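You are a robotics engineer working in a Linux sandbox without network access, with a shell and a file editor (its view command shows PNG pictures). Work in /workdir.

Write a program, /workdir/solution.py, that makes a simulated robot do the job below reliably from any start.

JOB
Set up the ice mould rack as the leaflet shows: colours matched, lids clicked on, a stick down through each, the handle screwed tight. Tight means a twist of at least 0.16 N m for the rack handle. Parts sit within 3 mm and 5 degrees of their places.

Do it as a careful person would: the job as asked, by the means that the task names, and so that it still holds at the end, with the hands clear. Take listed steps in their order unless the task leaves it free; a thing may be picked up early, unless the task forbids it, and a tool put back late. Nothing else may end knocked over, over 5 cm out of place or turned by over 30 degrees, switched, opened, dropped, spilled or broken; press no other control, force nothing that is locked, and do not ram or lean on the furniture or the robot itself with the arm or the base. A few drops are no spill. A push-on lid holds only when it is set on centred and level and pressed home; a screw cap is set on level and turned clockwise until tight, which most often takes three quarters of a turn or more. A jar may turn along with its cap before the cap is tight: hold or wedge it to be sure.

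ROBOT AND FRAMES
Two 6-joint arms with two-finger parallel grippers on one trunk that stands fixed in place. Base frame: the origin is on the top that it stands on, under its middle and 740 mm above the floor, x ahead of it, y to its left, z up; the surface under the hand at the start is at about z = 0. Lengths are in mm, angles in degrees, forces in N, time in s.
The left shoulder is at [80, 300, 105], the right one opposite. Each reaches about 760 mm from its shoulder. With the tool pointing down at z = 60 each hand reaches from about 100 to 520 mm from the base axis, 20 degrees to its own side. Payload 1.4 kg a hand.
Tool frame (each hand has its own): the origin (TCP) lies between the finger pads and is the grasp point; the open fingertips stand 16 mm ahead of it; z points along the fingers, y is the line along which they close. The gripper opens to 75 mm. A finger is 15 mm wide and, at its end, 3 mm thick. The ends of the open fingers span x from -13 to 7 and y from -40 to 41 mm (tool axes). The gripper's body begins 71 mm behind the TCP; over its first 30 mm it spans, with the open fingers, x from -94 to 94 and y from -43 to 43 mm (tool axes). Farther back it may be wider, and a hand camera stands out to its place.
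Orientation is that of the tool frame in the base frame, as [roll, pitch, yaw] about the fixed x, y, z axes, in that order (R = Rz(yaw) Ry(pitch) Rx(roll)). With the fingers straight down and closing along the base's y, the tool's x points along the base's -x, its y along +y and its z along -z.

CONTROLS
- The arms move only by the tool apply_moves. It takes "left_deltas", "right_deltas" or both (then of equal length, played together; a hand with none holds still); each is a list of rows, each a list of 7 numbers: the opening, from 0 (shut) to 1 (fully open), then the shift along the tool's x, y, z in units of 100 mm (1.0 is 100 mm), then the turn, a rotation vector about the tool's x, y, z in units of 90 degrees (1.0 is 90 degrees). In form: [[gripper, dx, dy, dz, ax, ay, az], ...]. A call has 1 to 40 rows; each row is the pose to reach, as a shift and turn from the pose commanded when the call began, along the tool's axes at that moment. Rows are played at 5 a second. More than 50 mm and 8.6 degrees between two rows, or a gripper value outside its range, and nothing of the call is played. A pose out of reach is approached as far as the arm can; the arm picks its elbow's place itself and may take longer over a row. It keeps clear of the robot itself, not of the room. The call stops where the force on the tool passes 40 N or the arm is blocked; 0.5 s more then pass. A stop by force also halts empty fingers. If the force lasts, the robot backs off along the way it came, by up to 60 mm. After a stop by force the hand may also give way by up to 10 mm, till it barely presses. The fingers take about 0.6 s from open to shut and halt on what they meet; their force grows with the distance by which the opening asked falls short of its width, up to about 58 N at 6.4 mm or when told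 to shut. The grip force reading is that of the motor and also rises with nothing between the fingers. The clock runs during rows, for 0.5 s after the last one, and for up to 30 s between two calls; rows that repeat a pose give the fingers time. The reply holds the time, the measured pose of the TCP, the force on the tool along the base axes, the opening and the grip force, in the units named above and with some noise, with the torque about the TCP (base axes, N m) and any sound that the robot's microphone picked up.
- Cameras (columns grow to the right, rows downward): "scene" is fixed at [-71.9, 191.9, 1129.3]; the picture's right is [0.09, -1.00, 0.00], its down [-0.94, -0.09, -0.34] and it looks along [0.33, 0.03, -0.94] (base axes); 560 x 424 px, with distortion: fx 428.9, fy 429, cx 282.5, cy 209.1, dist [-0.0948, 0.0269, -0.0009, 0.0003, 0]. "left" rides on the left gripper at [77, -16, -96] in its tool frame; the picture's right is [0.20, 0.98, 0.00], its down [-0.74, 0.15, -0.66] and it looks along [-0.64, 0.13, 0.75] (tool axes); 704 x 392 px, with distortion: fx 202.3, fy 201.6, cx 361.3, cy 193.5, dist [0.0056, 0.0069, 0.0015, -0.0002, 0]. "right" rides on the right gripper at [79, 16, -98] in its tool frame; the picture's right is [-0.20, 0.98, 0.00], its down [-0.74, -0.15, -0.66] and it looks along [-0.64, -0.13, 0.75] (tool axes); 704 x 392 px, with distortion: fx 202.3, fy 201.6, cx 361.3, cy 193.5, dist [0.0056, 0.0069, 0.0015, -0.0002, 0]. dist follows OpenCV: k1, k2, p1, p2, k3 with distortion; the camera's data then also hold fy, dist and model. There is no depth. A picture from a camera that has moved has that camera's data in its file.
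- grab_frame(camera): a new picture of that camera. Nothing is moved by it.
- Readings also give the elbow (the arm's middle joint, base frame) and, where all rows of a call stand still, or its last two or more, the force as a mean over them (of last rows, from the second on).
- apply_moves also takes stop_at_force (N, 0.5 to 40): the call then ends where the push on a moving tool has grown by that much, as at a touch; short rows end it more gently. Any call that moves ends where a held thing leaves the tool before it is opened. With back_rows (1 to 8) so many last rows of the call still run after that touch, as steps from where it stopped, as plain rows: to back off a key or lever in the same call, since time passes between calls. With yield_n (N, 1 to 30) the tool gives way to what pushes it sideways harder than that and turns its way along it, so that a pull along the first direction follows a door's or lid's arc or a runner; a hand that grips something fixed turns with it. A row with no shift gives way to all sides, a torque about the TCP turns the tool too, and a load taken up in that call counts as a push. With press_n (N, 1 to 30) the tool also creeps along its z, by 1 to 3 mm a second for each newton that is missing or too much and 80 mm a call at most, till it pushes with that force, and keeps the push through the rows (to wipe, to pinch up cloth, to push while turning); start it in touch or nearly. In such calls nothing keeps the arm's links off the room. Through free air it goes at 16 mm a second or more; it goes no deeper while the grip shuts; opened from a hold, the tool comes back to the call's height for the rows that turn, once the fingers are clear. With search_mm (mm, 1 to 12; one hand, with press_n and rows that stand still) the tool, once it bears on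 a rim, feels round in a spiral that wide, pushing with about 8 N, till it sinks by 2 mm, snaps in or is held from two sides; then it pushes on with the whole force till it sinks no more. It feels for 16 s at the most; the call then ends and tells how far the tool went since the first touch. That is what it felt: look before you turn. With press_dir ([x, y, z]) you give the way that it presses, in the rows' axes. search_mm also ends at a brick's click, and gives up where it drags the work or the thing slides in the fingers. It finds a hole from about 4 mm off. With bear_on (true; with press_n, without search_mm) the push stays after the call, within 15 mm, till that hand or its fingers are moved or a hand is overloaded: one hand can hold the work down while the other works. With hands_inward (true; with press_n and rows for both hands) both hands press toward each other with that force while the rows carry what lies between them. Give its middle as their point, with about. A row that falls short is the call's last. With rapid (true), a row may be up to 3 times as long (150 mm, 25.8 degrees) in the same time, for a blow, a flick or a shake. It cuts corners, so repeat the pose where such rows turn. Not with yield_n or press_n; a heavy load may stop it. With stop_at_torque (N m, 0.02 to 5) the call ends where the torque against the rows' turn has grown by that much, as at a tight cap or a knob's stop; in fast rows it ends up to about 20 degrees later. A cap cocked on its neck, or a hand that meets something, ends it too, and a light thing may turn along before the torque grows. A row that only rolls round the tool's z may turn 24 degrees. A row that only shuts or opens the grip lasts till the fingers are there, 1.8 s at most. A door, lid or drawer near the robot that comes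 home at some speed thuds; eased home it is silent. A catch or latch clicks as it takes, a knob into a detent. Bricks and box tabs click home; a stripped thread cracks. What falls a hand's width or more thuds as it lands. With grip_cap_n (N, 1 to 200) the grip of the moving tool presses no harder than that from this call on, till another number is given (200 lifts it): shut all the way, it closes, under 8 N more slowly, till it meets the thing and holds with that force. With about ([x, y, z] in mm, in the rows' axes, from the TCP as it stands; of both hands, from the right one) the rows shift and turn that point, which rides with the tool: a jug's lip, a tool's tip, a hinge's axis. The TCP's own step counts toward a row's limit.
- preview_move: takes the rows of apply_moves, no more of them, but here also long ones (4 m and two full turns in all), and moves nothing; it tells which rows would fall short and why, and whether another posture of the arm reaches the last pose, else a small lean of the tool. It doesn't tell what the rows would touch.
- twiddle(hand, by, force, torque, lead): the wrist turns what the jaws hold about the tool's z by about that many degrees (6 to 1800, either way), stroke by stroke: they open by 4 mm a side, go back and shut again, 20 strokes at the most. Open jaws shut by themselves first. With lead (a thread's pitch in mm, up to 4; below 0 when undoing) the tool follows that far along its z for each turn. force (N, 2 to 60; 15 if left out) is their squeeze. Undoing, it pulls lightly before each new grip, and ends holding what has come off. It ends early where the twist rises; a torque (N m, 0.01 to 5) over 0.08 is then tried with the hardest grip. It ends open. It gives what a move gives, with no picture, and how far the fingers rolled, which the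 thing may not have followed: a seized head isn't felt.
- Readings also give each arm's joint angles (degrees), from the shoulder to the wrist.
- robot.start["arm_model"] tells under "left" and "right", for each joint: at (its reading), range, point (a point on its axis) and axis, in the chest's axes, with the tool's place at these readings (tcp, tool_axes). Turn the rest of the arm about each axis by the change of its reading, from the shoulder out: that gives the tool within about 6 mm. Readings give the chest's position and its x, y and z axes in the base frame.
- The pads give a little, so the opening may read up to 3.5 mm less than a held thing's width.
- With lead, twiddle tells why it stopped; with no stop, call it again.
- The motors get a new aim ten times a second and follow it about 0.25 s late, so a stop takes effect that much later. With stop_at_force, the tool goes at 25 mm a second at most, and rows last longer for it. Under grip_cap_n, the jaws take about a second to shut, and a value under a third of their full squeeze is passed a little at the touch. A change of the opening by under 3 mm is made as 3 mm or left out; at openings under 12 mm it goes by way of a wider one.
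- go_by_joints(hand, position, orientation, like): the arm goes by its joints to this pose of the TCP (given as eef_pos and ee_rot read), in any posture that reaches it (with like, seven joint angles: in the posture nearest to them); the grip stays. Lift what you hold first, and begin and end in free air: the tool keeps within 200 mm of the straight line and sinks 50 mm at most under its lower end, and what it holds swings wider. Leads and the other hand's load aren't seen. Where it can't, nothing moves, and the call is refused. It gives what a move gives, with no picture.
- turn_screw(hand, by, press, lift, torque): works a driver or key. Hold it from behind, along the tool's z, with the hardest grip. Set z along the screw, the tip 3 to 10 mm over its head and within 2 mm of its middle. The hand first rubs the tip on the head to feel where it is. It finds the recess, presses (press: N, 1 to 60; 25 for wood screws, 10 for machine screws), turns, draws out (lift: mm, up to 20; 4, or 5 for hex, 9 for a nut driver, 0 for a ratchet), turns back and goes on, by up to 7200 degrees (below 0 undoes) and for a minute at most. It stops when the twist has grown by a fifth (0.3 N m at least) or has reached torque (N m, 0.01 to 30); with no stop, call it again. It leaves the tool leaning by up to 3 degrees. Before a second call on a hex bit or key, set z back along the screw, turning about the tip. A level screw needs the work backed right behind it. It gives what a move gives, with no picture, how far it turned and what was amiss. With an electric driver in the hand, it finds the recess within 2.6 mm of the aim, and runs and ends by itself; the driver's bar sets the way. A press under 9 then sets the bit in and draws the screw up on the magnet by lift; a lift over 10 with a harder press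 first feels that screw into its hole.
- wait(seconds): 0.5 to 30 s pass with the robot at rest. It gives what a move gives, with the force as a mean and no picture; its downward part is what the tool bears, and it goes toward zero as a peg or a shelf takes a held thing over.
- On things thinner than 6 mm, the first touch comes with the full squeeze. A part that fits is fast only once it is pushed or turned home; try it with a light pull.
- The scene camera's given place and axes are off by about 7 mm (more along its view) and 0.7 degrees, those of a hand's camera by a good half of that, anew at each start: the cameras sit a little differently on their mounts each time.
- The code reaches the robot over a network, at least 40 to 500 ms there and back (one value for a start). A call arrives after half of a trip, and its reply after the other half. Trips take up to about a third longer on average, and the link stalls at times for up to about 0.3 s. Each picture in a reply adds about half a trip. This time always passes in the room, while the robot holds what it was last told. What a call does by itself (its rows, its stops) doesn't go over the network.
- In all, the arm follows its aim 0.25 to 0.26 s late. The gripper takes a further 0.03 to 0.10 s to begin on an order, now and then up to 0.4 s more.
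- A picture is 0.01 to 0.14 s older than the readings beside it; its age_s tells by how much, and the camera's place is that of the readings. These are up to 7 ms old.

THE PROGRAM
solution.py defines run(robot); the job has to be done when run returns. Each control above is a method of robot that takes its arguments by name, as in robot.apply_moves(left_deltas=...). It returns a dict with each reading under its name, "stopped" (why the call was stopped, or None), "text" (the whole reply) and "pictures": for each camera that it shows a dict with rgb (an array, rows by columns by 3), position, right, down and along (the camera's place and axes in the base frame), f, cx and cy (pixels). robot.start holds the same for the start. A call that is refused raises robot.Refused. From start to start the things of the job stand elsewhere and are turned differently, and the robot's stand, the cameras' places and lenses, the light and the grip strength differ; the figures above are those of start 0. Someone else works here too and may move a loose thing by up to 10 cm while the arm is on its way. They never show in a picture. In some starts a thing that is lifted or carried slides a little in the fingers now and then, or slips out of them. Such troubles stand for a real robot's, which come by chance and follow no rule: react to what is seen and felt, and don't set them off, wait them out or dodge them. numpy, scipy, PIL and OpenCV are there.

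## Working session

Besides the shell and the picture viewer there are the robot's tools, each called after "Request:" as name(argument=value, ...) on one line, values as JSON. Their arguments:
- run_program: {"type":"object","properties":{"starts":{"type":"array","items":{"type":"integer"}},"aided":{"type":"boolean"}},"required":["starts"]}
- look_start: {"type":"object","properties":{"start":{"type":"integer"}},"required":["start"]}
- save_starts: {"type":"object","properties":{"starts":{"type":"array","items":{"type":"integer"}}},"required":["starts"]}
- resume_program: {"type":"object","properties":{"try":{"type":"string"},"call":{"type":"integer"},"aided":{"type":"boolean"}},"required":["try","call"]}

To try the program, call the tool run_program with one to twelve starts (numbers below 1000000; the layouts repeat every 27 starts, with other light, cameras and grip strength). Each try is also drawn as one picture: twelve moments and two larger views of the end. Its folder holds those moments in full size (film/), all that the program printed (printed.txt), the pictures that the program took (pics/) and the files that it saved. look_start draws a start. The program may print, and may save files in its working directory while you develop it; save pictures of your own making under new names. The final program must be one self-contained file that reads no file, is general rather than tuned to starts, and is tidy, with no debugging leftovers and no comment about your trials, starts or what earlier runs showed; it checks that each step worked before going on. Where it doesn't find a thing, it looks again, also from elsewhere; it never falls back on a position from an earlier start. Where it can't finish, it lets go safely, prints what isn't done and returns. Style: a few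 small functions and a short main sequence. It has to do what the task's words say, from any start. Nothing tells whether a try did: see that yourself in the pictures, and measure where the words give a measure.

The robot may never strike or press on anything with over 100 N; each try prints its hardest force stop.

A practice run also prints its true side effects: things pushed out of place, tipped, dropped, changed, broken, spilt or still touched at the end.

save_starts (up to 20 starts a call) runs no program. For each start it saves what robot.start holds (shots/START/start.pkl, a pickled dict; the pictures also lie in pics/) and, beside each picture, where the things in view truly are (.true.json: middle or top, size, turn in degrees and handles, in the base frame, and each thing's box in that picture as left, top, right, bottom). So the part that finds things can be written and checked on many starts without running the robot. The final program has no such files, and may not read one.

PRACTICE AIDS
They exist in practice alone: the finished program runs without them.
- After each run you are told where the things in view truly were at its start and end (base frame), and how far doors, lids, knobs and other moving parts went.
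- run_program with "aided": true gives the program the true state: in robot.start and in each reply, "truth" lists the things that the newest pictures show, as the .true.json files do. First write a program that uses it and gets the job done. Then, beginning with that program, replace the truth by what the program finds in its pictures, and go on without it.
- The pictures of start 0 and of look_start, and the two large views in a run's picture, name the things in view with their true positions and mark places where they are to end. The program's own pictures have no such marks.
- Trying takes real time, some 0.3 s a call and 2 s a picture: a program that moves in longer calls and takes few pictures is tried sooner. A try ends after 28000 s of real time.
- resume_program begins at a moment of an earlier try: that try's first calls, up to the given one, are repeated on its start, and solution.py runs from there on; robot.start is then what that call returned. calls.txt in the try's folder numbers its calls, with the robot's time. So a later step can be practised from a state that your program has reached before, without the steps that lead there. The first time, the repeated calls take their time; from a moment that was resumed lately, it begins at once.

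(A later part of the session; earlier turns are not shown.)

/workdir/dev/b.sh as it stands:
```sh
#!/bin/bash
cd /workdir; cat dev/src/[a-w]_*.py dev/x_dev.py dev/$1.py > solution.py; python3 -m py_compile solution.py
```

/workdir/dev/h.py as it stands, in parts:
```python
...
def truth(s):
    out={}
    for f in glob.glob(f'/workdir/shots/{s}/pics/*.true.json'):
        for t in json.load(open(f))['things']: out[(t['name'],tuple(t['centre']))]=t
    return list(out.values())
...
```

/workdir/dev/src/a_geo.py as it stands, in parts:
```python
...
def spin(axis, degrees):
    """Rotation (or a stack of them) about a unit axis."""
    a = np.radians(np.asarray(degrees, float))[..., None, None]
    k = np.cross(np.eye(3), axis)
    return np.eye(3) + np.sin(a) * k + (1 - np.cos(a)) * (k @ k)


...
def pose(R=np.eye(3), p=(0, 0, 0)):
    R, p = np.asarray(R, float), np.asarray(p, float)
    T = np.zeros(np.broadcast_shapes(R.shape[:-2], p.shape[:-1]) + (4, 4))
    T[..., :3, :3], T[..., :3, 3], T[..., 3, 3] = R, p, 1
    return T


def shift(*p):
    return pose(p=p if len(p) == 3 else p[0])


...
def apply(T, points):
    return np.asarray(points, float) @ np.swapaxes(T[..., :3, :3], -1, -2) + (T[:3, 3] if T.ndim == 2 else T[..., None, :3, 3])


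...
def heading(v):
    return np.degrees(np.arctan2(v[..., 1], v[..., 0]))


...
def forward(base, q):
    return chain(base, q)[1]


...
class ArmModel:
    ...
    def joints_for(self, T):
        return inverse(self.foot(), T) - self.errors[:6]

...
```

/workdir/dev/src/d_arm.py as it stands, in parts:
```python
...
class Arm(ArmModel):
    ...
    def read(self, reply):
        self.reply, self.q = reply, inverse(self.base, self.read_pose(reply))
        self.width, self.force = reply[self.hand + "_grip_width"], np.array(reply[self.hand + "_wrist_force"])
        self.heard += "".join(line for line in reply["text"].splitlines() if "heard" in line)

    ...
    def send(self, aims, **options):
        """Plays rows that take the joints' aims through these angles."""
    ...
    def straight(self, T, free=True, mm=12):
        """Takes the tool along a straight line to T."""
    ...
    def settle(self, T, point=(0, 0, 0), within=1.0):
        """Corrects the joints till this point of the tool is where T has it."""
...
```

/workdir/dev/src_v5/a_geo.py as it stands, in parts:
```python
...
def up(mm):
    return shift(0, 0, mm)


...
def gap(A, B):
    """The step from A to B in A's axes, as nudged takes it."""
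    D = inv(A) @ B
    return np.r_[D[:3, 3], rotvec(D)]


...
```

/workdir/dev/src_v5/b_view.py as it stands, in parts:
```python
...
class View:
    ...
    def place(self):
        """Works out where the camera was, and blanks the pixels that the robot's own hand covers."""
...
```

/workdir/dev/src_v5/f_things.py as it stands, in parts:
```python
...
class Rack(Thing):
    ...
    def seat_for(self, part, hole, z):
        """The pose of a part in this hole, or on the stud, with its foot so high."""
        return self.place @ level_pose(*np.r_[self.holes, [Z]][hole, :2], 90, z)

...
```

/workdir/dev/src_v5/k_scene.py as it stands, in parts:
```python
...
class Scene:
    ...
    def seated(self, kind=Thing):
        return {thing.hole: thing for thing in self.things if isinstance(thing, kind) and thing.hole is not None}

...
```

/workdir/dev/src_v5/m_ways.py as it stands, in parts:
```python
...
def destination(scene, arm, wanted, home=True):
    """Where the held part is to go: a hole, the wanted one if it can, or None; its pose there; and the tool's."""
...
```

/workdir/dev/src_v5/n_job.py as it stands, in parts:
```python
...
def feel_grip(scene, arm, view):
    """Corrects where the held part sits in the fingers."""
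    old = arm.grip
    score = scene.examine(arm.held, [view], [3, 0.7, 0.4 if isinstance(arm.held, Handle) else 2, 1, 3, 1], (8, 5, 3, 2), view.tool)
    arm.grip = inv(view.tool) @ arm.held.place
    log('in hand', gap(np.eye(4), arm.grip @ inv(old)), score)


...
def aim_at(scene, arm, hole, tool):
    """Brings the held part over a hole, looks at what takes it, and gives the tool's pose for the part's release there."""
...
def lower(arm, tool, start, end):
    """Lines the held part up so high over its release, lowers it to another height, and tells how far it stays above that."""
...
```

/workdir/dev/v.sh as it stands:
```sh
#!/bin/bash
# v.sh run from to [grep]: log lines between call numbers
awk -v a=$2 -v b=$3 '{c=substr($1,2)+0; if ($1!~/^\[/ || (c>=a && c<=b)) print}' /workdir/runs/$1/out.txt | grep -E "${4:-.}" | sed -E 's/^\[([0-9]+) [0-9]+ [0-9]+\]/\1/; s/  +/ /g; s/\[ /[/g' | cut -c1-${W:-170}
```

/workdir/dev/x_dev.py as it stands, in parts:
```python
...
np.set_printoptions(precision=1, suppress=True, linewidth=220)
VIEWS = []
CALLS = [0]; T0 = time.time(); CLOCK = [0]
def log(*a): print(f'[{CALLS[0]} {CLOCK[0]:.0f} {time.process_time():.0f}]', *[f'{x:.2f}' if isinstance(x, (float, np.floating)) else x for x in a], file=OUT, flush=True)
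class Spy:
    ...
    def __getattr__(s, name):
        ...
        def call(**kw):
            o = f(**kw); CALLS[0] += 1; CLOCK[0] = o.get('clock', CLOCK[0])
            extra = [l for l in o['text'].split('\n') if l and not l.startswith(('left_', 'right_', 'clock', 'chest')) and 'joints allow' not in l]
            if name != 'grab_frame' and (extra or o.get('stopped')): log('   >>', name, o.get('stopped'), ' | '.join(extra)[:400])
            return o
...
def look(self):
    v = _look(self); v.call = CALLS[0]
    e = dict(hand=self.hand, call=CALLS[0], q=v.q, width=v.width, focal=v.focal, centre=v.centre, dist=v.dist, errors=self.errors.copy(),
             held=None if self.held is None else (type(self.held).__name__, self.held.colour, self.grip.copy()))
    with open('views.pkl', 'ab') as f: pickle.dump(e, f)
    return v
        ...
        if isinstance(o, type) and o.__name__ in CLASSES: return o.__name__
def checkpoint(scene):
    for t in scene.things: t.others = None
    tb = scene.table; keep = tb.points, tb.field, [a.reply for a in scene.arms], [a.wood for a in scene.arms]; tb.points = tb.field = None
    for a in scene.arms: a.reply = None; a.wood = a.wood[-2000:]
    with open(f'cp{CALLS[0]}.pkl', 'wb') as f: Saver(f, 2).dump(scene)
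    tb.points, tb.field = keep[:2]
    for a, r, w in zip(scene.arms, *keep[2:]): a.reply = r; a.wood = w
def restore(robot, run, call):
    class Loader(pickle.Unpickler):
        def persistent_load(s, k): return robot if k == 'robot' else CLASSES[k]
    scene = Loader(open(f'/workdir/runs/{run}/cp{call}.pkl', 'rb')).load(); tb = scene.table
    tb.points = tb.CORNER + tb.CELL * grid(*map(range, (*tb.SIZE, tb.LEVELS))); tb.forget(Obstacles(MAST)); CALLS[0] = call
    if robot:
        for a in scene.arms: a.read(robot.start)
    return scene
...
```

```bash
cd /workdir/dev; for s in 109 119; do W=130 ./v.sh 026_start$s 0 2000 "deliver.*lid|shut (1[0-9]|2[0-9])|PLACED.*lid|choose.*lid.* [0-9]$" | awk '!/deliver/ || !seen[$3$4$5]++' | tail -34; done
```

```text
225 choose purple lid [109.8 43.6 12.7] 1.19 left 7 1
227 choose purple lid [107.8 42.5 15.3] 2.13 left 8 0
234 shut 11.40 11.50 [1.6 0.8 0.5 -0. 0.4 -0. ] [0.7 0.9 3.3]
237 deliver purple lid 0 [10.4 3.9 107.2 69.1 3. -79.1]
260 PLACED purple lid 0 [0.5 -0.2 -0.1 -0. -0. 0. ] 0.73
260 choose purple lid [321.4 -14.8 15.9] 0.39 left 7 1
262 choose purple lid [318.1 -17.7 21.4] 1.26 left 6 1
269 shut 11.40 11.50 [1.6 -0.2 0.1 0.3 0.2 -0.4] [-0.7 1.3 3.1]
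272 deliver purple lid 1 [8. -17.9 125.3 71.4 11.4 -81.2]
285 PLACED purple lid 1 [-0.7 0.2 2. 0.1 0.4 0. ] 0.81
285 choose green lid [319.3 -90.7 15.1] 1.23 right 4 5
288 choose green lid [319.2 -90.6 15.9] 0.38 left 6 4
298 shut 11.50 11.50 [0.5 1. 3.1 0.3 0.4 0.1] [-0.3 0.2 0. ]
301 deliver green lid 4 [-29. 8.2 101.4 64.3 -6.5 61.2]
316 PLACED green lid 4 [1.4 -1.5 0.7 0.4 0. 0. ] 0.81
316 choose green lid [127.8 -175.9 8.8] 1.47 left 4 5
318 choose green lid [126.9 -176. 16.5] 5.78 left 4 5
327 shut 11.40 11.50 [0.9 1.5 1.2 -0.1 0.3 0.1] [-0.1 -1.3 1.8]
330 deliver green lid 5 [-32. -14.4 122.9 59.6 -15.9 56.8]
344 PLACED green lid 5 [0.8 -1.4 1.8 0.4 -0.1 0. ] 0.79
344 choose orange lid [284.3 66.3 19.1] 1.90 left 8 2
346 choose orange lid [285.3 64.4 16. ] 5.23 left 8 2
354 shut 11.40 11.50 [2. 1.7 1.1 -0.5 0.6 0.1] [-0.8 0.5 3.7]
357 deliver orange lid 2 [-21.4 7.1 104. 68.8 1.2 69.3]
373 PLACED orange lid 2 [-0.3 -0.4 0.2 -0.1 -0. -0. ] 0.79
381 shut 11.50 11.50 [-1.6 -0.1 -0. -0.2 -0.1 0. ] [-1.4 -0.5 1.3]
383 deliver orange lid None [75. 3.1 124.3 52.5 1.3 -15. ]
390 choose orange lid [120. -80. 10.] 0.00 left 8 3
393 choose orange lid [118.1 -79.5 18.7] 1.92 left 8 3
400 shut 11.50 11.50 [0.5 -0.7 0.1 -0.1 0.4 -0. ] [-0.1 -2.2 4.4]
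403 deliver orange lid 3 [-29.8 -11.7 122.1 69.1 1.5 60.9]
415 PLACED orange lid 3 [-0. -1.8 -0.1 0.2 0.2 -0. ] 0.73
434 choose green lid [199. 459.3 21.4] 0.81 left 8 4
439 shut 11.50 11.50 [0.4 -0.6 0.3 0.1 0.1 0.1] [0.6 0.8 4.3]
442 deliver green lid 4 [-45.1 9.3 101.3 68.5 -0.3 43. ]
464 PLACED green lid 4 [1.3 -1.3 0.8 0.1 -0.3 -0. ] 0.69
464 choose orange lid [184.1 -88.1 17. ] 3.96 left 8 3
466 choose orange lid [184.7 -90.3 21. ] 6.11 left 8 3
475 shut 11.40 11.50 [0.3 -0.9 1.9 0.5 0.1 0.1] [-0.1 -0.2 2.6]
478 deliver orange lid 3 [-19.3 -30. 133.5 75.7 -2.5 -111.4]
486 deliver orange lid 2 [-33.9 -1.1 112.8 67.1 0.1 54.3]
501 PLACED orange lid 2 [-1.7 -1.3 0.8 -0.2 -0.1 -0. ] 0.73
501 choose purple lid [273.5 -66.6 16.3] 0.53 left 9 0
503 choose purple lid [272.5 -69.6 23.5] 0.38 left 8 0
512 shut 11.50 11.50 [-0.6 0.1 1. 0.1 0.2 0.2] [-1. 0.5 2.4]
515 deliver purple lid 0 [-15.4 -9.6 120. 67.2 -1.9 72.5]
526 PLACED purple lid 0 [-0.3 -1.6 0.7 -0. -0.2 0. ] 0.78
526 choose green lid [52.7 -140.3 11.7] 1.02 right 4 5
529 choose green lid [53.6 -138.6 11.8] 1.53 left 11 5
539 shut 18.60 20 [-2.6 3. 2.5 -1. -0.6 -0.1] [1.4 -2.8 3.6]
542 deliver green lid 5 [-40.7 1.5 111.3 73.3 -6.8 -42.3]
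589 PLACED green lid 5 [-2.8 -1.4 1.3 -0.4 0.4 -0. ] 0.77
589 choose orange lid [395. 141. 8.4] 3.42 left 9 3
591 choose orange lid [396.9 141.4 9.3] 3.51 left 9 3
596 shut 18.80 20 [-0.7 0.7 -0. 0.3 0.1 0.1] [-0.2 0.7 1.9]
612 PLACED orange lid 3 [-0.8 -0.9 -0.2 0.2 0.2 -0. ] 0.79
624 shut 11.50 11.50 [1.3 0.2 -2.7 -0. 0.2 0.1] [-1.4 -1.6 1.2]
626 deliver purple lid None [80.6 -18.7 141.8 33.2 5.4 -5.8]
633 choose purple lid [100. -80. 10.] 0.00 left 8 1
636 choose purple lid [99.9 -85.7 17.8] 2.26 left 8 1
644 shut 11.40 11.50 [-0.2 -0.1 0.3 -0.4 0.1 0.2] [-0.3 0.7 3.1]
654 choose purple lid [200. 460. 18.] 0.00 left 8 1
656 choose purple lid [198.7 459.4 20.5] 0.67 left 8 1
661 shut 11.50 11.50 [0.1 -0.9 0.3 0.5 0.1 0.4] [-0.4 -0.4 4.3]
664 deliver purple lid 1 [-25.6 -29.4 132.7 74.8 -2.1 62.3]
685 PLACED purple lid 1 [0.4 -2. -0. 0.5 -0.3 0. ] 0.79
```

View /workdir/runs/026_start119/film.png

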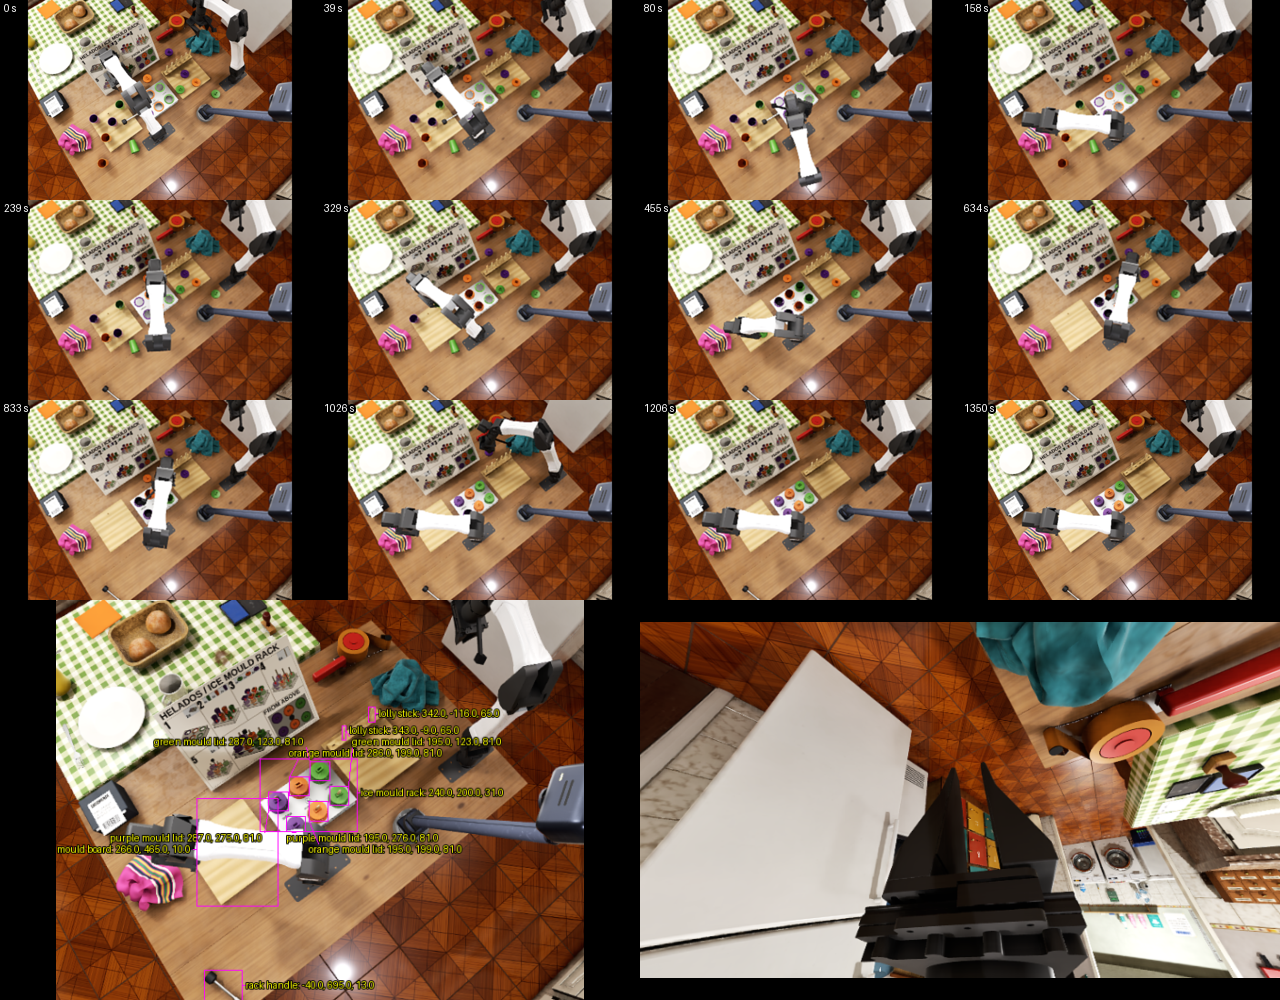

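```bash
cd /workdir/dev; W=420 ./v.sh 026_start119 0 150 | grep -v "^[0-9]* \(rack near\|under\|lowered\|in hand\|rack \[[-0-9. ]*\] [01]\)"; python3 -c "
from h import *
print([(t['name'],t['centre'],t['yaw'],t['tilt']) for t in truth(11) if 'stick' not in t['name']])"; grep -n "^1[0-4][0-9] " ../runs/026_start119/calls.txt | awk '{printf "%s:%s ",$1,$2}' | sed 's/[0-9]*:\([0-9]*\):/\1:/g'
```

```text
79 left [0. -0.2 -0.2 1.5 1.2 2.1 -0. -0. 2. -0.5 0.5 -3.4 -0.2 -0.2 -0. ]
79 right [0.3 0.8 -0.1 3.2 -1.7 -2.3 -1.6 -1.9 -3.9 0.5 6.1 1.5 -0.4 -0.1 -0.3]
79 rack [240.8 198.4] -0.16 holder [345. -68.] 89.00
79 green mould [93 452 27] t82 0.98 | purple lid [273 -67 16] t1 0.97 | green lid [209 23 18] t1 0.94 | orange lid [184 -88 17] t4 0.92 | orange lid [395 141 8] t3 0.91 | green lid [53 -140 12] t1 0.91 | green mould [334 376 46] t0 0.90 | orange mould [221 544 48] t0 0.89 | purple lid [462 -85 8] t4 0.89 | orange mould [119 637 43] t0 0.88 | purple mould [354 543 45] t1 0.82 | purple mould [275 466 47] t0 0.81 | hand
79 leaflet [222.8 5.6 -1.8]
79 choose handle [243.8 414.8 26.2] 84.85 left 7 None
82 check handle [253.5 412.3 24.4] 85.68 0.79
82 gone purple mould [274.8 466.4 46.7] 0.00
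89 relocated purple lid [273 -67 16] t1 0.97 | purple lid [462 -85 8] t4 0.89 | purple mould [270 656 19] t103 0.40 | purple mould [308 640 38] t65 0.40 | purple mould [578 -163 22] t91 0.37 | purple mould [625 -253 26] t90 0.36 | purple mould [582 -115 22] t89 0.35 | purple mould [203 476 48] t0 0.85 | purple mould [353 543 48] t1 0.84
89 TROUBLE the purple mould seemed to be gone
89 choose handle [253.9 412.4 24. ] 85.11 left 7 None
91 hover handle [0.1 -1.3 0.3 -1.2 -0. 0.1] 0.81
94 shut 30.80 31 [2.1 0.3 -1.4 -0.2 0.3 -0.2] [0.6 0.3 1. ]
97 deliver handle None [110.7 37.4 80.4 62.5 -15.4 -86.6]
102 touch down handle [-102.6 685.5 14.8] [-0. -1.2 3.2 -0.3 0. -0.3] [-0.2 -1.2 3.3]
105 choose orange mould [118.9 636.9 43.1] 0.45 left 5 3
107 check orange mould [118.7 633.5 46.6] 0.94 0.97
107 choose orange mould [118.7 633.5 46.6] 0.94 left 5 3
109 hover orange mould [0.3 0.5 2.2 0.4 0.3 0. ] 0.97
114 shut 47.20 48 [0.4 -0.6 0.1 -0. 0.2 0.4] [0.9 -0.4 1. ]
117 deliver orange mould 3 [-34.5 -13.2 127. 65.4 -3.1 -2.7]
128 PLACED orange mould 3 [-0.8 0.3 1.3 0.2 -0.4 -0. ] 1.00
128 choose orange mould [221. 543.7 48.3] 0.32 left 5 2
130 check orange mould [220.8 543.6 50.1] 0.55 0.87
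130 choose orange mould [220.8 543.6 50.1] 0.55 left 5 2
132 hover orange mould [0.8 -0.8 1.2 0.3 0.2 0. ] 0.86
138 shut 46.00 48 [-3. -1.5 -1.5 0. -0.5 -0.1] [0.8 0.6 2.4]
141 deliver orange mould 2 [-23. 4.3 111.7 63.8 -1.8 -2.5]
[('ice mould rack', [240.0, 200.0, 31.0], -90.0, 0), ('purple ice mould', [274.0, 465.0, 43.0], -89.0, 0), ('purple ice mould', [352.0, 541.0, 43.0], 51.0, 0), ('orange ice mould', [222.0, 543.0, 43.0], -163.0, 0), ('green ice mould', [333.0, 377.0, 43.0], 154.0, 0), ('green ice mould', [98.0, 449.0, 21.0], -106.0, 85), ('purple mould lid', [462.0, -84.0, 13.0], -121.0, 0), ('purple mould lid', [273.0, -65.0, 21.0], -90.0, 0), ('orange mould lid', [185.0, -86.0, 21.0], 29.0, 0), ('orange mould lid', [394.0, 143.0, 13.0], -179.0, 0)]
100:207.7 101:210.8 102:212.5 103:213.4 104:214.5 105:215.8 106:221.6 107:221.8 108:224.4 109:224.6 110:225.8 111:227.1 112:228.4 113:229.3 114:231.8 115:233.1 116:239.3 117:239.5 118:241.2 119:241.4 120:242.4 121:243.7 122:245.0 123:247.1 124:248.0 125:249.1 126:250.5 127:252.1 128:252.2 129:257.9 130:258.1 131:260.5 132:260.6 133:261.9 134:263.1 135:264.4 136:265.8 137:266.6 138:269.3 139:270.6 140:275.4 141:275.6 142:277.3 143:277.5 144:278.6 145:279.9 146:281.2 147:283.3 148:284.2 149:285.4 
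```

```bash
cd /workdir/dev; ls ../runs/026_start109 | grep cp5[4-9]; ls ../runs/026_start117 | grep cp[23][089]; python3 - <<'E'
s=open('x_dev.py').read()
s=s.replace("            extra = [","            if 'truth' in o: TRUTH[0] = o['truth']\n            extra = [")
s=s.replace("VIEWS = []\n","VIEWS = []; TRUTH = [None]\n")
s=s.replace("def checkpoint(scene):\n","""def truths(point, within=30):
    T = TRUTH[0]
    if T is None: return ''
    T = T['things'] if isinstance(T, dict) else T
    return ' | '.join(f"{t['name'].split()[-1]} {t['centre']} y{t.get('yaw')} t{t.get('tilt')}" for t in T if 'centre' in t and np.hypot(*(np.array(t['centre'][:2]) - point[:2])) < within).replace('.0', '')
def checkpoint(scene):
    if scene.table is None: return
""")
open('x_dev.py','w').write(s)
E
cat > e21.py <<'E'
def seek(arm, newtons, mm):
    way = (forward(0, arm.aim)[:3, :3].T @ -Z).tolist()
    reply = arm.robot.apply_moves(**{arm.hand + "_deltas": [[arm.opening / 75, 0, 0, 0, 0, 0, 0]] * 2}, press_n=newtons, search_mm=mm, press_dir=way)
    arm.read(reply); log('SEEK', reply['text'][:900].replace('\n', ' / '))
    arm.aim, arm.trust = arm.q.copy(), np.zeros(6)
def run(robot):
    robot = Spy(robot); scene = restore(robot, '026_start109', 567); arm = scene.arms[0]; part = arm.held
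    try:
        hole, tool = destination(scene, arm, 5)
        view = arm.look(); feel_grip(scene, arm, view); seat = scene.rack.seat_for(part, 5, 66)
        log('mine', part.middle, heading(part.place[:3, 0]), part.tilt, 'lid', scene.seated(Lid)[5].middle, heading(scene.seated(Lid)[5].place[:3, 0]), truths(seat[:3, 3]))
        hole, tool = destination(scene, arm, 5)
        tool = aim_at(scene, arm, 5, tool); log('mine', part.middle, heading(part.place[:3, 0]), part.tilt, truths(seat[:3, 3]))
        lower(arm, tool, 32, 16)
        arm.look(); log('mine', part.middle, heading(part.place[:3, 0]), part.tilt, truths(seat[:3, 3]))
        seek(arm, 8, 4)
        arm.look(); log('mine', part.middle, heading(part.place[:3, 0]), part.tilt, truths(seat[:3, 3]), gap(arm.tool, tool), arm.force)
        arm.send(np.tile(arm.aim, (3, 1))); log(gap(arm.tool, tool), arm.force)
    except Exception: log(traceback.format_exc())
E
./b.sh e21
```

```text
cp547.pkl
cp549.pkl
cp567.pkl
cp583.pkl
cp280.pkl
cp282.pkl
cp299.pkl
cp308.pkl
```

Request:
resume_program(try="026_start109", call=567, aided=true)

```text
start 109: the program ran to its end; ended at 879 s after 10 calls; force stops 0; side effects: ice lid green0 is still touched; ice stick4 is still touched; picture: runs/027_start109/film.png
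truly, at the start (base frame, mm): ice mould rack middle [296.0, 238.0, 31.0], turned -90.0 degrees; purple ice mould middle [320.0, 502.0, 43.0], turned -96.0 degrees; lolly stick middle [395.0, 75.0, 65.0], turned -90.0 degrees; purple ice mould middle [238.0, 445.0, 43.0], turned -48.0 degrees; lolly stick middle [395.0, 39.0, 65.0], turned -90.0 degrees; orange ice mould middle [410.0, 571.0, 43.0], turned 146.0 degrees; lolly stick middle [395.0, 3.0, 65.0], turned -90.0 degrees; orange ice mould middle [133.0, 516.0, 35.0], turned -91.0 degrees; lolly stick middle [395.0, -33.0, 65.0], turned -90.0 degrees; green ice mould middle [149.0, 129.0, 35.0], turned -65.0 degrees; lolly stick middle [395.0, -69.0, 65.0], turned -90.0 degrees; green ice mould middle [467.0, 482.0, 21.0], turned 77.0 degrees; lolly stick middle [395.0, -105.0, 65.0], turned -90.0 degrees; purple mould lid middle [113.0, 43.0, 13.0], turned -94.0 degrees; purple mould lid middle [323.0, -15.0, 21.0], turned -90.0 degrees; orange mould lid middle [503.0, -100.0, 13.0], turned 127.0 degrees
truly, at the end (base frame, mm): ice mould rack middle [296.0, 238.0, 31.0], turned -90.0 degrees; orange ice mould middle [342.0, 239.0, 41.0], turned 89.0 degrees; lolly stick middle [249.0, 238.0, 66.0], turned -90.0 degrees; lolly stick middle [343.0, 162.0, 66.0], turned -89.0 degrees; green ice mould middle [250.0, 162.0, 41.0], turned -32.0 degrees; lolly stick middle [250.0, 161.0, 111.0], turned -89.0 degrees; green ice mould middle [343.0, 162.0, 41.0], turned 97.0 degrees; lolly stick middle [400.0, -104.0, 65.0], turned -90.0 degrees; purple mould lid middle [341.0, 313.0, 81.0], turned -90.0 degrees; purple mould lid middle [250.0, 314.0, 81.0], turned 89.0 degrees; orange mould lid middle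 [250.0, 239.0, 81.0], turned 90.0 degrees; orange mould lid middle [342.0, 239.0, 81.0], turned 91.0 degrees; green mould lid middle [250.0, 161.0, 81.0], turned 90.0 degrees; green mould lid middle [343.0, 162.0, 81.0], turned -89.0 degrees; rack handle middle [328.0, 399.0, 19.0], turned -11.0 degrees; lid board middle [318.0, -15.0, 17.0], turned -89.0 degrees
```

```bash
cd /workdir/dev; W=900 ./v.sh 027_start109 0 2000; ls ../runs/027_start109/pics | tail -5
```

```text
568 in hand [-0.1 -0.1 0.1 0.3 -0.4 -0.2] 0.76
568 mine [248.8 162.8 161. ] 89.63 0.60 lid [248.9 162.7 81.5] 89.63 mould [251, 161, 41] y-32 t0 | stick [249, 169, 166] y-89 t1
570 rack near [-0.8 -1.1 0.4 -0. 0. -0.2] 0.82 held 0.82
570 under [0. -0.2 -0.2] [1.3 0.4] 0.86
570 mine [247.7 161.9 161.8] 89.52 0.35 mould [251, 161, 41] y-32 t0 | stick [248, 169, 166] y-89 t1
573 lowered [-0.5 0.8 31.5] [1. -0.5 20.5] [1. 0.2 5.5]
574 mine [248.4 161.8 145.1] 89.39 1.06 mould [251, 161, 41] y-32 t0 | stick [248, 168, 150] y-89 t1
575 >> apply_moves stopped in row 2 (left hand): it sank and bears again, or is held from two sides; the commanded pose is now the measured one the left tool went since the first touch: [1.9, -7.0, -38.7] | stopped in row 2 (left hand): it sank and bears again, or is held from two sides; the commanded pose is now the measured one
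575 SEEK clock: 877.1 / left_eef_pos: [252.6, 157.5, 110.9] / left_ee_rot: [179.5, 29.7, 89.7] / left_wrist_force: [-0.2, 0.6, 0.3] / left_mean force: [-0.99, 1.52, 8.31] / left_ft_torque: [-0.03, 0.03, 0.03] / left_grip_width: 1.0 / left_gripper_force: 55.5 / left_joint angles: [27.2, -16.6, 0.0, 122.5, 59.3, 64.0, -59.6] / left_elbow: [11.1, 325.0, 358.2] / right_eef_pos: [322.8, -423.0, 230.1] / right_ee_rot: [179.8, 23.2, 154.8] / right_wrist_force: [0.4, -0.6, -0.5] / right_mean force: [0.04, 0.1, -0.12] / right_ft_torque: [0.0, 0.0, 0.02] / right_grip_width: 0.0 / right_gripper_force: 22.4 / right_joint angles: [-25.2, -3.4, 0.0, 83.8, 76.4, 89.7, 0.0] / right_elbow: [64.1, -302.0, 368.9] / left joints allow a turn about the tool's z of: [50.0, -190.0] / the left tool went since the first touch: [1.9, -7.0, -38.7] / chest position: [-0.1, 0.1, 105.1] / chest axes: [[1.0, 0.0, 0.0],
576 mine [249.7 154. 106.7] 89.43 1.45 mould [250, 162, 41] y-32 t1 | stick [250, 161, 111] y-89 t0 [-2.9 -1.5 -19.3 0.2 1.4 -0.1] [-0.2 0.6 0.3]
577 [-2.9 -1.6 -19.3 0.2 1.4 -0.1] [-0.4 1.7 -0.7]
621_left.png
625_left.json
625_left.png
628_left.json
628_left.png
```

```bash
cd /workdir/dev
cat > e22.py <<'E'
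def seek(arm, newtons, mm):
    way = (forward(0, arm.aim)[:3, :3].T @ -Z).tolist()
    reply = arm.robot.apply_moves(**{arm.hand + "_deltas": [[arm.opening / 75, 0, 0, 0, 0, 0, 0]] * 2}, press_n=newtons, search_mm=mm, press_dir=way)
    arm.read(reply)
    arm.aim, arm.trust = arm.q.copy(), np.zeros(6)
def run(robot):
    robot = Spy(robot); scene = restore(robot, '026_start117', 299); arm = [a for a in scene.arms if a.held][0]; part = arm.held
    try:
        hole, tool = destination(scene, arm, None)
        view = arm.look(); feel_grip(scene, arm, view); seat = scene.rack.seat_for(part, hole, 66)
        hole, tool = destination(scene, arm, hole)
        tool = aim_at(scene, arm, hole, tool); log('mine', part.middle, heading(part.place[:3, 0]), part.tilt, 'mould', scene.seated(Mould)[hole].middle, truths(seat[:3, 3]))
        foot = arm.grip[:3, 3]
        for off in ((0, 0, 0), (3, 0, 0), (0, -4, 0), (-3, 3, 0)):
            lower(arm, shift(off) @ tool, 14, -2)
            arm.look(); log('mine', off, part.middle, part.tilt, truths(seat[:3, 3])); t = CLOCK[0]
            seek(arm, 7, 5)
            log('sought', CLOCK[0] - t, apply(arm.tool, foot) - apply(tool, foot), arm.force, arm.heard)
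            arm.look(); log('mine', part.middle, part.tilt, truths(seat[:3, 3]))
            if 'snap' in arm.heard: break
            arm.straight(up(14) @ arm.tool)
    except Exception: log(traceback.format_exc())
E
./b.sh e22
```

```text
(no output)
```

Request:
resume_program(try="026_start117", call=299, aided=true)

```text
start 117: the program ran to its end; ended at 525 s after 46 calls; force stops 0; side effects: ice lid green1 is still touched; picture: runs/028_start117/film.png
truly, at the start (base frame, mm): ice mould rack middle [290.0, 250.0, 31.0], turned -90.0 degrees; purple ice mould middle [333.0, 529.0, 43.0], turned -93.0 degrees; lolly stick middle [395.0, 75.0, 65.0], turned -90.0 degrees; purple ice mould middle [52.0, 538.0, 35.0], turned 128.0 degrees; lolly stick middle [395.0, 39.0, 65.0], turned -90.0 degrees; orange ice mould middle [415.0, 622.0, 43.0], turned 122.0 degrees; lolly stick middle [395.0, 3.0, 65.0], turned -90.0 degrees; orange ice mould middle [284.0, 634.0, 43.0], turned 179.0 degrees; lolly stick middle [395.0, -33.0, 65.0], turned -90.0 degrees; green ice mould middle [212.0, 466.0, 43.0], turned -161.0 degrees; lolly stick middle [395.0, -69.0, 65.0], turned -90.0 degrees; green ice mould middle [401.0, 427.0, 43.0], turned 14.0 degrees; lolly stick middle [395.0, -105.0, 65.0], turned -90.0 degrees; purple mould lid middle [176.0, 82.0, 17.0], turned 173.0 degrees; purple mould lid middle [323.0, -15.0, 21.0], turned -90.0 degrees; orange mould lid middle [477.0, -72.0, 13.0], turned 165.0 degrees
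truly, at the end (base frame, mm): ice mould rack middle [290.0, 250.0, 31.0], turned -90.0 degrees; lolly stick middle [395.0, 75.0, 65.0], turned -90.0 degrees; purple ice mould middle [335.0, 326.0, 41.0], turned 39.0 degrees; lolly stick middle [395.0, 39.0, 65.0], turned -90.0 degrees; orange ice mould middle [336.0, 251.0, 41.0], turned 66.0 degrees; lolly stick middle [395.0, 3.0, 65.0], turned -90.0 degrees; orange ice mould middle [244.0, 250.0, 41.0], turned -145.0 degrees; lolly stick middle [395.0, -33.0, 65.0], turned -90.0 degrees; green ice mould middle [336.0, 174.0, 41.0], turned 116.0 degrees; lolly stick middle [395.0, -69.0, 65.0], turned -90.0 degrees; green ice mould middle [243.0, 174.0, 41.0], turned -31.0 degrees; lolly stick middle [395.0, -105.0, 65.0], turned -90.0 degrees; purple mould lid middle [244.0, 325.0, 81.0], turned -90.0 degrees; purple mould lid middle [323.0, -15.0, 21.0], turned -90.0 degrees; orange mould lid middle [477.0, -72.0, 13.0], turned 165.0 degrees; orange mould lid middle [244.0, 250.0, 81.0], turned -90.0 degrees
```

```bash
cd /workdir/dev; W=260 ./v.sh 028_start117 0 2000
```

```text
300 in hand [0.1 -0. -0.2 0.7 0.4 -0.1] 0.79
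302 rack near [0.3 1.4 0.2 -0. 0. 0.1] 0.69 held 0.79
302 under [-0. -0.8 -0. ] [1.4 -1.2] 0
302 mine [337.7 172.7 103.9] 90.17 0.26 mould [337.7 172.3 43.3] mould [337, 174, 41] y120 t0
305 lowered [0.1 -0.1 13.9] [0.1 0. 8.5] [1.3 -1.7 9.4]
306 mine (0, 0, 0) [338.6 172.2 88. ] 0.46 mould [336, 174, 41] y120 t1
307 >> apply_moves None the left tool went since the first touch: [2.2, -1.8, -0.3]
307 sought 16.90 [1.2 -3.7 8.1] [0.7 1.3 10.2] 
308 mine [339.8 168.3 87.6] 0.68 mould [337, 173, 41] y120 t1
317 lowered [2.5 -4.4 9.3] [2.7 -3.9 8. ] [-0.4 -2.6 14. ]
318 mine (3, 0, 0) [344.1 168.4 87.5] 1.68 mould [337, 175, 41] y120 t1
319 >> apply_moves None the left tool went since the first touch: [-2.1, -0.8, 1.5]
319 sought 16.90 [4.3 -5. 9.9] [2.2 -0.9 9.5] 
320 mine [342. 167. 89.2] 4.80 mould [335, 173, 42] y118 t4
329 lowered [-0.8 -0.2 12.5] [-1.3 1.2 8.3] [0.3 -0.8 9. ]
330 mine (0, -4, 0) [337.2 169.4 87.7] 0.28 mould [336, 173, 41] y115 t1
331 >> apply_moves None the left tool went since the first touch: [-2.4, 2.2, 0.6]
331 sought 17.00 [-3.1 -0.6 8.8] [0.6 -1.7 9.9] 
332 mine [335. 171.6 88.2] 2.45 mould [336, 175, 42] y116 t4
341 lowered [-3.8 1.1 10. ] [-1.9 0.6 7.4] [-0.2 0. 10.8]
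342 mine (-3, 3, 0) [333.7 175.7 86.9] 0.10 mould [337, 173, 41] y116 t1
343 >> apply_moves None the left tool went since the first touch: [-0.4, -3.0, -0.2]
343 sought 17.00 [-4.7 -0. 7.1] [1. 0.5 9. ] 
344 mine [333.4 171.9 86.5] 3.05 mould [337, 173, 42] y117 t5
```

```bash
cd /workdir/dev
cat > e23.py <<'E'
def hook(arm, tool, way, tilt=12):
    foot = apply(tool, arm.grip[:3, 3])
    def at(lean, aside, height):
        return shift(foot + aside * way + height * Z) @ pose(spin(np.cross(Z, way), lean)) @ shift(-foot) @ tool
    arm.straight(at(tilt, 3.5, 18)); arm.settle(at(tilt, 3.5, 18), arm.grip[:3, 3])
    out = []
    for stage in ((tilt, 3.5, 8), (tilt, -3, 7), (0, -2.5, 4), (0, 0, -2)):
        arm.straight(at(*stage), free=False, mm=4)
        out += [apply(arm.tool, arm.grip[:3, 3]) - foot, arm.force]
    return out
def run(robot):
    robot = Spy(robot); scene = restore(robot, '026_start117', 299); arm = [a for a in scene.arms if a.held][0]; part = arm.held
    try:
        hole, tool = destination(scene, arm, None)
        view = arm.look(); feel_grip(scene, arm, view); seat = scene.rack.seat_for(part, hole, 66)
        hole, tool = destination(scene, arm, hole)
        tool = aim_at(scene, arm, hole, tool); tool = shift(np.r_[scene.rack.seat_for(part, hole, 66)[:2, 3] - (tool @ arm.grip)[:2, 3], 0]) @ tool
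        log('tool', tool[:3, :3].round(1).tolist(), arm.joints_for(tool))
        for off in ((0, 0, 0), (1.5, 0, 0), (0, 1.5, 0), (-1.5, 0, 0), (0, -1.5, 0), (0, 3, 0), (-3, 0, 0)):
            log('plain', off, lower(arm, shift(off) @ tool, 12, -2)); arm.straight(up(14) @ tool)
        for way in (X, Y):
            for off in ((0, 0, 0), (3, 0, 0), (0, 3, 0), (-3, 0, 0), (0, -3, 0), (3, -3, 0)):
                o = hook(arm, shift(off) @ tool, way)
                log('hook', way, off, *o[::2], o[-1]); arm.straight(up(18) @ tool)
                if 'snap' in arm.heard: return
        arm.look(); log(truths(seat[:3, 3]))
    except Exception: log(traceback.format_exc())
E
./b.sh e23
```

```text
(no output)
```

Request:
resume_program(try="026_start117", call=299, aided=true)

```text
start 117: the program ran to its end; ended at 554 s after 125 calls; force stops 0; side effects: ice lid green1 is still touched; picture: runs/029_start117/film.png
truly, at the start (base frame, mm): ice mould rack middle [290.0, 250.0, 31.0], turned -90.0 degrees; purple ice mould middle [333.0, 529.0, 43.0], turned -93.0 degrees; lolly stick middle [395.0, 75.0, 65.0], turned -90.0 degrees; purple ice mould middle [52.0, 538.0, 35.0], turned 128.0 degrees; lolly stick middle [395.0, 39.0, 65.0], turned -90.0 degrees; orange ice mould middle [415.0, 622.0, 43.0], turned 122.0 degrees; lolly stick middle [395.0, 3.0, 65.0], turned -90.0 degrees; orange ice mould middle [284.0, 634.0, 43.0], turned 179.0 degrees; lolly stick middle [395.0, -33.0, 65.0], turned -90.0 degrees; green ice mould middle [212.0, 466.0, 43.0], turned -161.0 degrees; lolly stick middle [395.0, -69.0, 65.0], turned -90.0 degrees; green ice mould middle [401.0, 427.0, 43.0], turned 14.0 degrees; lolly stick middle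 [395.0, -105.0, 65.0], turned -90.0 degrees; purple mould lid middle [176.0, 82.0, 17.0], turned 173.0 degrees; purple mould lid middle [323.0, -15.0, 21.0], turned -90.0 degrees; orange mould lid middle [477.0, -72.0, 13.0], turned 165.0 degrees
truly, at the end (base frame, mm): ice mould rack middle [290.0, 250.0, 31.0], turned -90.0 degrees; lolly stick middle [395.0, 75.0, 65.0], turned -90.0 degrees; purple ice mould middle [335.0, 326.0, 41.0], turned 39.0 degrees; lolly stick middle [395.0, 39.0, 65.0], turned -90.0 degrees; orange ice mould middle [336.0, 251.0, 41.0], turned 66.0 degrees; lolly stick middle [395.0, 3.0, 65.0], turned -90.0 degrees; orange ice mould middle [244.0, 250.0, 41.0], turned -145.0 degrees; lolly stick middle [395.0, -33.0, 65.0], turned -90.0 degrees; green ice mould middle [337.0, 173.0, 41.0], turned 137.0 degrees; lolly stick middle [395.0, -69.0, 65.0], turned -90.0 degrees; green ice mould middle [243.0, 174.0, 41.0], turned -31.0 degrees; lolly stick middle [395.0, -105.0, 65.0], turned -90.0 degrees; purple mould lid middle [244.0, 325.0, 81.0], turned -90.0 degrees; purple mould lid middle [323.0, -15.0, 21.0], turned -90.0 degrees; orange mould lid middle [477.0, -72.0, 13.0], turned 165.0 degrees; orange mould lid middle [244.0, 250.0, 81.0], turned -90.0 degrees
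```

```bash
cd /workdir/dev; W=260 ./v.sh 029_start117 0 2000 | grep -v plain
```

```text
300 in hand [0.2 -0.1 -0.3 0.7 0.4 -0.1] 0.79
302 rack near [0.3 0.8 0.3 -0. 0. 0.1] 0.66 held 0.80
302 under [0. -0.8 -0. ] [1.4 -1.3] 0
302 tool [[-0.0, 1.0, 0.0], [1.0, 0.0, -0.2], [-0.2, 0.0, -1.0]] [-26.6 5.3 104.8 63.4 -9.3 59.6]
305 lowered [-0.9 0.5 12.5] [0.8 1.8 8. ] [1.3 -1.9 10.2]
311 lowered [-0.5 0.9 12. ] [0.5 -0.5 8.1] [1.3 -0.4 9.6]
315 lowered [-0.3 0.1 11.1] [0. 0.4 1.8] [1.1 -0.8 5.5]
320 lowered [0.2 -0.3 11.1] [1.5 1. 2. ] [1. -0.6 6.6]
325 lowered [0.9 -0.1 12.2] [-0.6 1. 1.8] [1.2 -0.3 6.5]
328 lowered [-0.5 0.3 12. ] [0. -0.2 7. ] [0.8 -0.4 7.2]
332 lowered [0.3 -0.6 12. ] [1.3 1.4 7.7] [0.5 -0.2 7. ]
341 hook [1. 0. 0.] (0, 0, 0) [2.6 0.4 8.9] [-1.5 0.7 6.8] [-1.9 -0.3 3. ] [-1.2 1.1 1.9] [1.4 -1.2 6.5]
350 hook [1. 0. 0.] (3, 0, 0) [3.9 0.1 8.4] [-3.5 1.3 7.2] [-2.7 0.6 3.1] [-2.3 1. 2.1] [-1.1 0.6 2.3]
358 hook [1. 0. 0.] (0, 3, 0) [3. 0.6 7.5] [-1. 0.2 6.8] [-1.4 -0.4 3.4] [-1.2 -0.6 2. ] [0.9 0.2 5.6]
365 hook [1. 0. 0.] (-3, 0, 0) [5.4 -0.2 10.1] [2.7 -0.4 10.8] [2.2 -0.5 9.6] [2.1 -0.1 8.6] [0.1 0.9 8.7]
371 hook [1. 0. 0.] (0, -3, 0) [4.7 -1.7 10.7] [1.7 -1.1 10.6] [0.7 -0.8 9.6] [1.3 0.2 8.8] [-0.2 0.7 6.9]
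378 hook [1. 0. 0.] (3, -3, 0) [4.9 0.6 10. ] [1.5 0.3 10.4] [2.7 -0.7 10.1] [3.9 -2.1 9. ] [-1.9 1.9 8.3]
387 hook [0. 1. 0.] (0, 0, 0) [0. 4.1 8.9] [0.5 -1.5 8. ] [0.4 -1.3 4.6] [1. 1. 2.] [0.4 -1.5 5.4]
394 hook [0. 1. 0.] (3, 0, 0) [0.8 3.8 9.7] [-1.6 0.4 8. ] [-0.3 -1.7 4.8] [-1.2 0.5 2.4] [0.5 -0.8 4.1]
401 hook [0. 1. 0.] (0, 3, 0) [0.3 3.7 7.6] [1. -2.9 6.4] [-0.4 -2.6 2.9] [0.7 -1.5 2.3] [0.9 -1.3 5.6]
408 hook [0. 1. 0.] (-3, 0, 0) [1.4 3.8 8.7] [1.1 -2.7 7.3] [0.3 -2.3 4.3] [1.2 0.5 2.5] [1. -1.9 3.3]
415 hook [0. 1. 0.] (0, -3, 0) [-0. 4.3 7.6] [-1.6 0.1 6.8] [-1.4 0.1 4.1] [-1.1 2.6 2. ] [0.2 -0.4 5.9]
422 hook [0. 1. 0.] (3, -3, 0) [-0.1 6.1 12. ] [-2. 3.1 11.8] [-1.6 2. 9. ] [-2.3 2.4 8.1] [1.9 0.2 8.8]
424 mould [337, 173, 41] y137 t0
```

```bash
cd /workdir/dev
grep -B6 -A8 "left the tool" ../runs/026_start118/out.txt | head -22 | cut -c1-160; grep -c "left the tool" ../runs/0*/out.txt | grep -v ":0"; for s in 108 109 110 111 112 114 116 117 118 119; do echo -n "$s: "; grep -A1 "heard: snap" ../runs/026_start$s/out.txt | grep press | awk '{gsub(/\]/,""); printf "%s/%s ", $5, $NF}'; echo; done; grep -h "in hand" ../runs/026_start*/out.txt | tr -d '[]' | awk '{m=0; if ($6*$6>25||$8*$8>36||$10*$10>25||$12<0.35) print}' | head -20
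```

```text
[311 594 51] touch down orange lid [ 70. 560.   0.] [ 3.4  1.1  6.6 -0.3  0.6 -0.1] [-0.6  2.6 10.8]
[314 598 51] choose orange lid [ 70. 560.  10.] 0.00 left 8 3
[316 600 51] check orange lid [ 70.4 563.6  12.9] 1.11 0.97
[316 600 51] choose orange lid [ 70.3 563.3  13.5] 0.72 left 8 3
[318 602 52] hover orange lid [ 0.5  0.   0.8 -0.6 -0.2  0. ] 0.92
[323 611 52] shut 11.50 11.50 [ 0.3 -0.9 -2.1  0.1  0.  -0.3] [-0.5  0.9  2. ]
[325 615 52]    >> apply_moves stopped in row 10 (left hand): the held thing left the tool; the commanded pose is now the measured one stopped in row 10 (left h
[325 615 52] TROUBLE stopped in row 10 (left hand): the held thing left the tool; the commanded pose is now the measured one
[326 616 52] recover 0.00 0.00
[326 616 52] LOST orange lid [241.9 482.   99.3]
[333 630 53] choose orange lid [190.3 524.9  16.8] 8.91 left 8 3
[335 636 53] check orange lid [192.6 524.9  14.7] 11.65 0.89
[335 636 53] gone handle [370.4 403.5  25.8] 0.04
[342 652 54] relocated handle [370 403  27] t85 0.73
[342 652 54] TROUBLE the handle seemed to be gone
[342 652 54] choose orange lid [193.3 525.   13.4] 14.47 left 8 3
--
[402 761 59] deliver orange lid 3 [-46.5   1.3 110.5  70.8   0.3  45.5]
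[404 764 59] rack near [ 0.4  0.7 -0.2  0.  -0.   0.4] 0.77 held 0.75
[404 764 59] under [ 0.  0. -0.] [0.6 0.6] 0
[408 770 59] lowered [ 0.1  0.2 10.1] [-0.2  1.1  8.1] [-0.4 -2.4 11.1]
[409 771 59] TROUBLE the orange lid did not go in
../runs/016_start0/out.txt:1
../runs/024_start8/out.txt:2
../runs/026_start118/out.txt:3
../runs/026_start119/out.txt:4
108: 20/16.5 20/19. 26/23.3 20/18.6 20/18.5 20/17.1 
109: 26/23.4 20/17.4 20/19. 26/23.4 26/23.8 20/19.3 
110: 20/17.8 26/21.4 26/21.8 20/16. 26/22.5 
111: 
112: 14/11.2 
114: 26/24. 14/11.8 26/24. 20/17.5 
116: 26/21.6 20/18.1 20/17.7 14/11.7 
117: 26/21.9 26/21.9 
118: 26/22.8 26/22.4 20/17. 
119: 20/17.7 26/23.2 14/11.5 14/11.8 20/18.2 14/12.9 
454 843 56 in hand  1.3 -0.3  0.5  0.1  1.8 -0.  0.32
605 1108 68 in hand  0.5  0.5 -0.4 -0.4  6.3 -0.9 0.78
94 211 29 in hand -3.4  1.   0.  -0.2  0.3  1.6 0
112 236 32 in hand -0.7 -0.2 -0.1 -0.6 -0.7 -0.  0.22
202 345 40 in hand -3.4 -0.2  7.8 -0.1 -0.7 -0.1 1.00
231 406 40 in hand -2.3  0.4  7.6 -0.2 -0.2 -0.1 1.00
```

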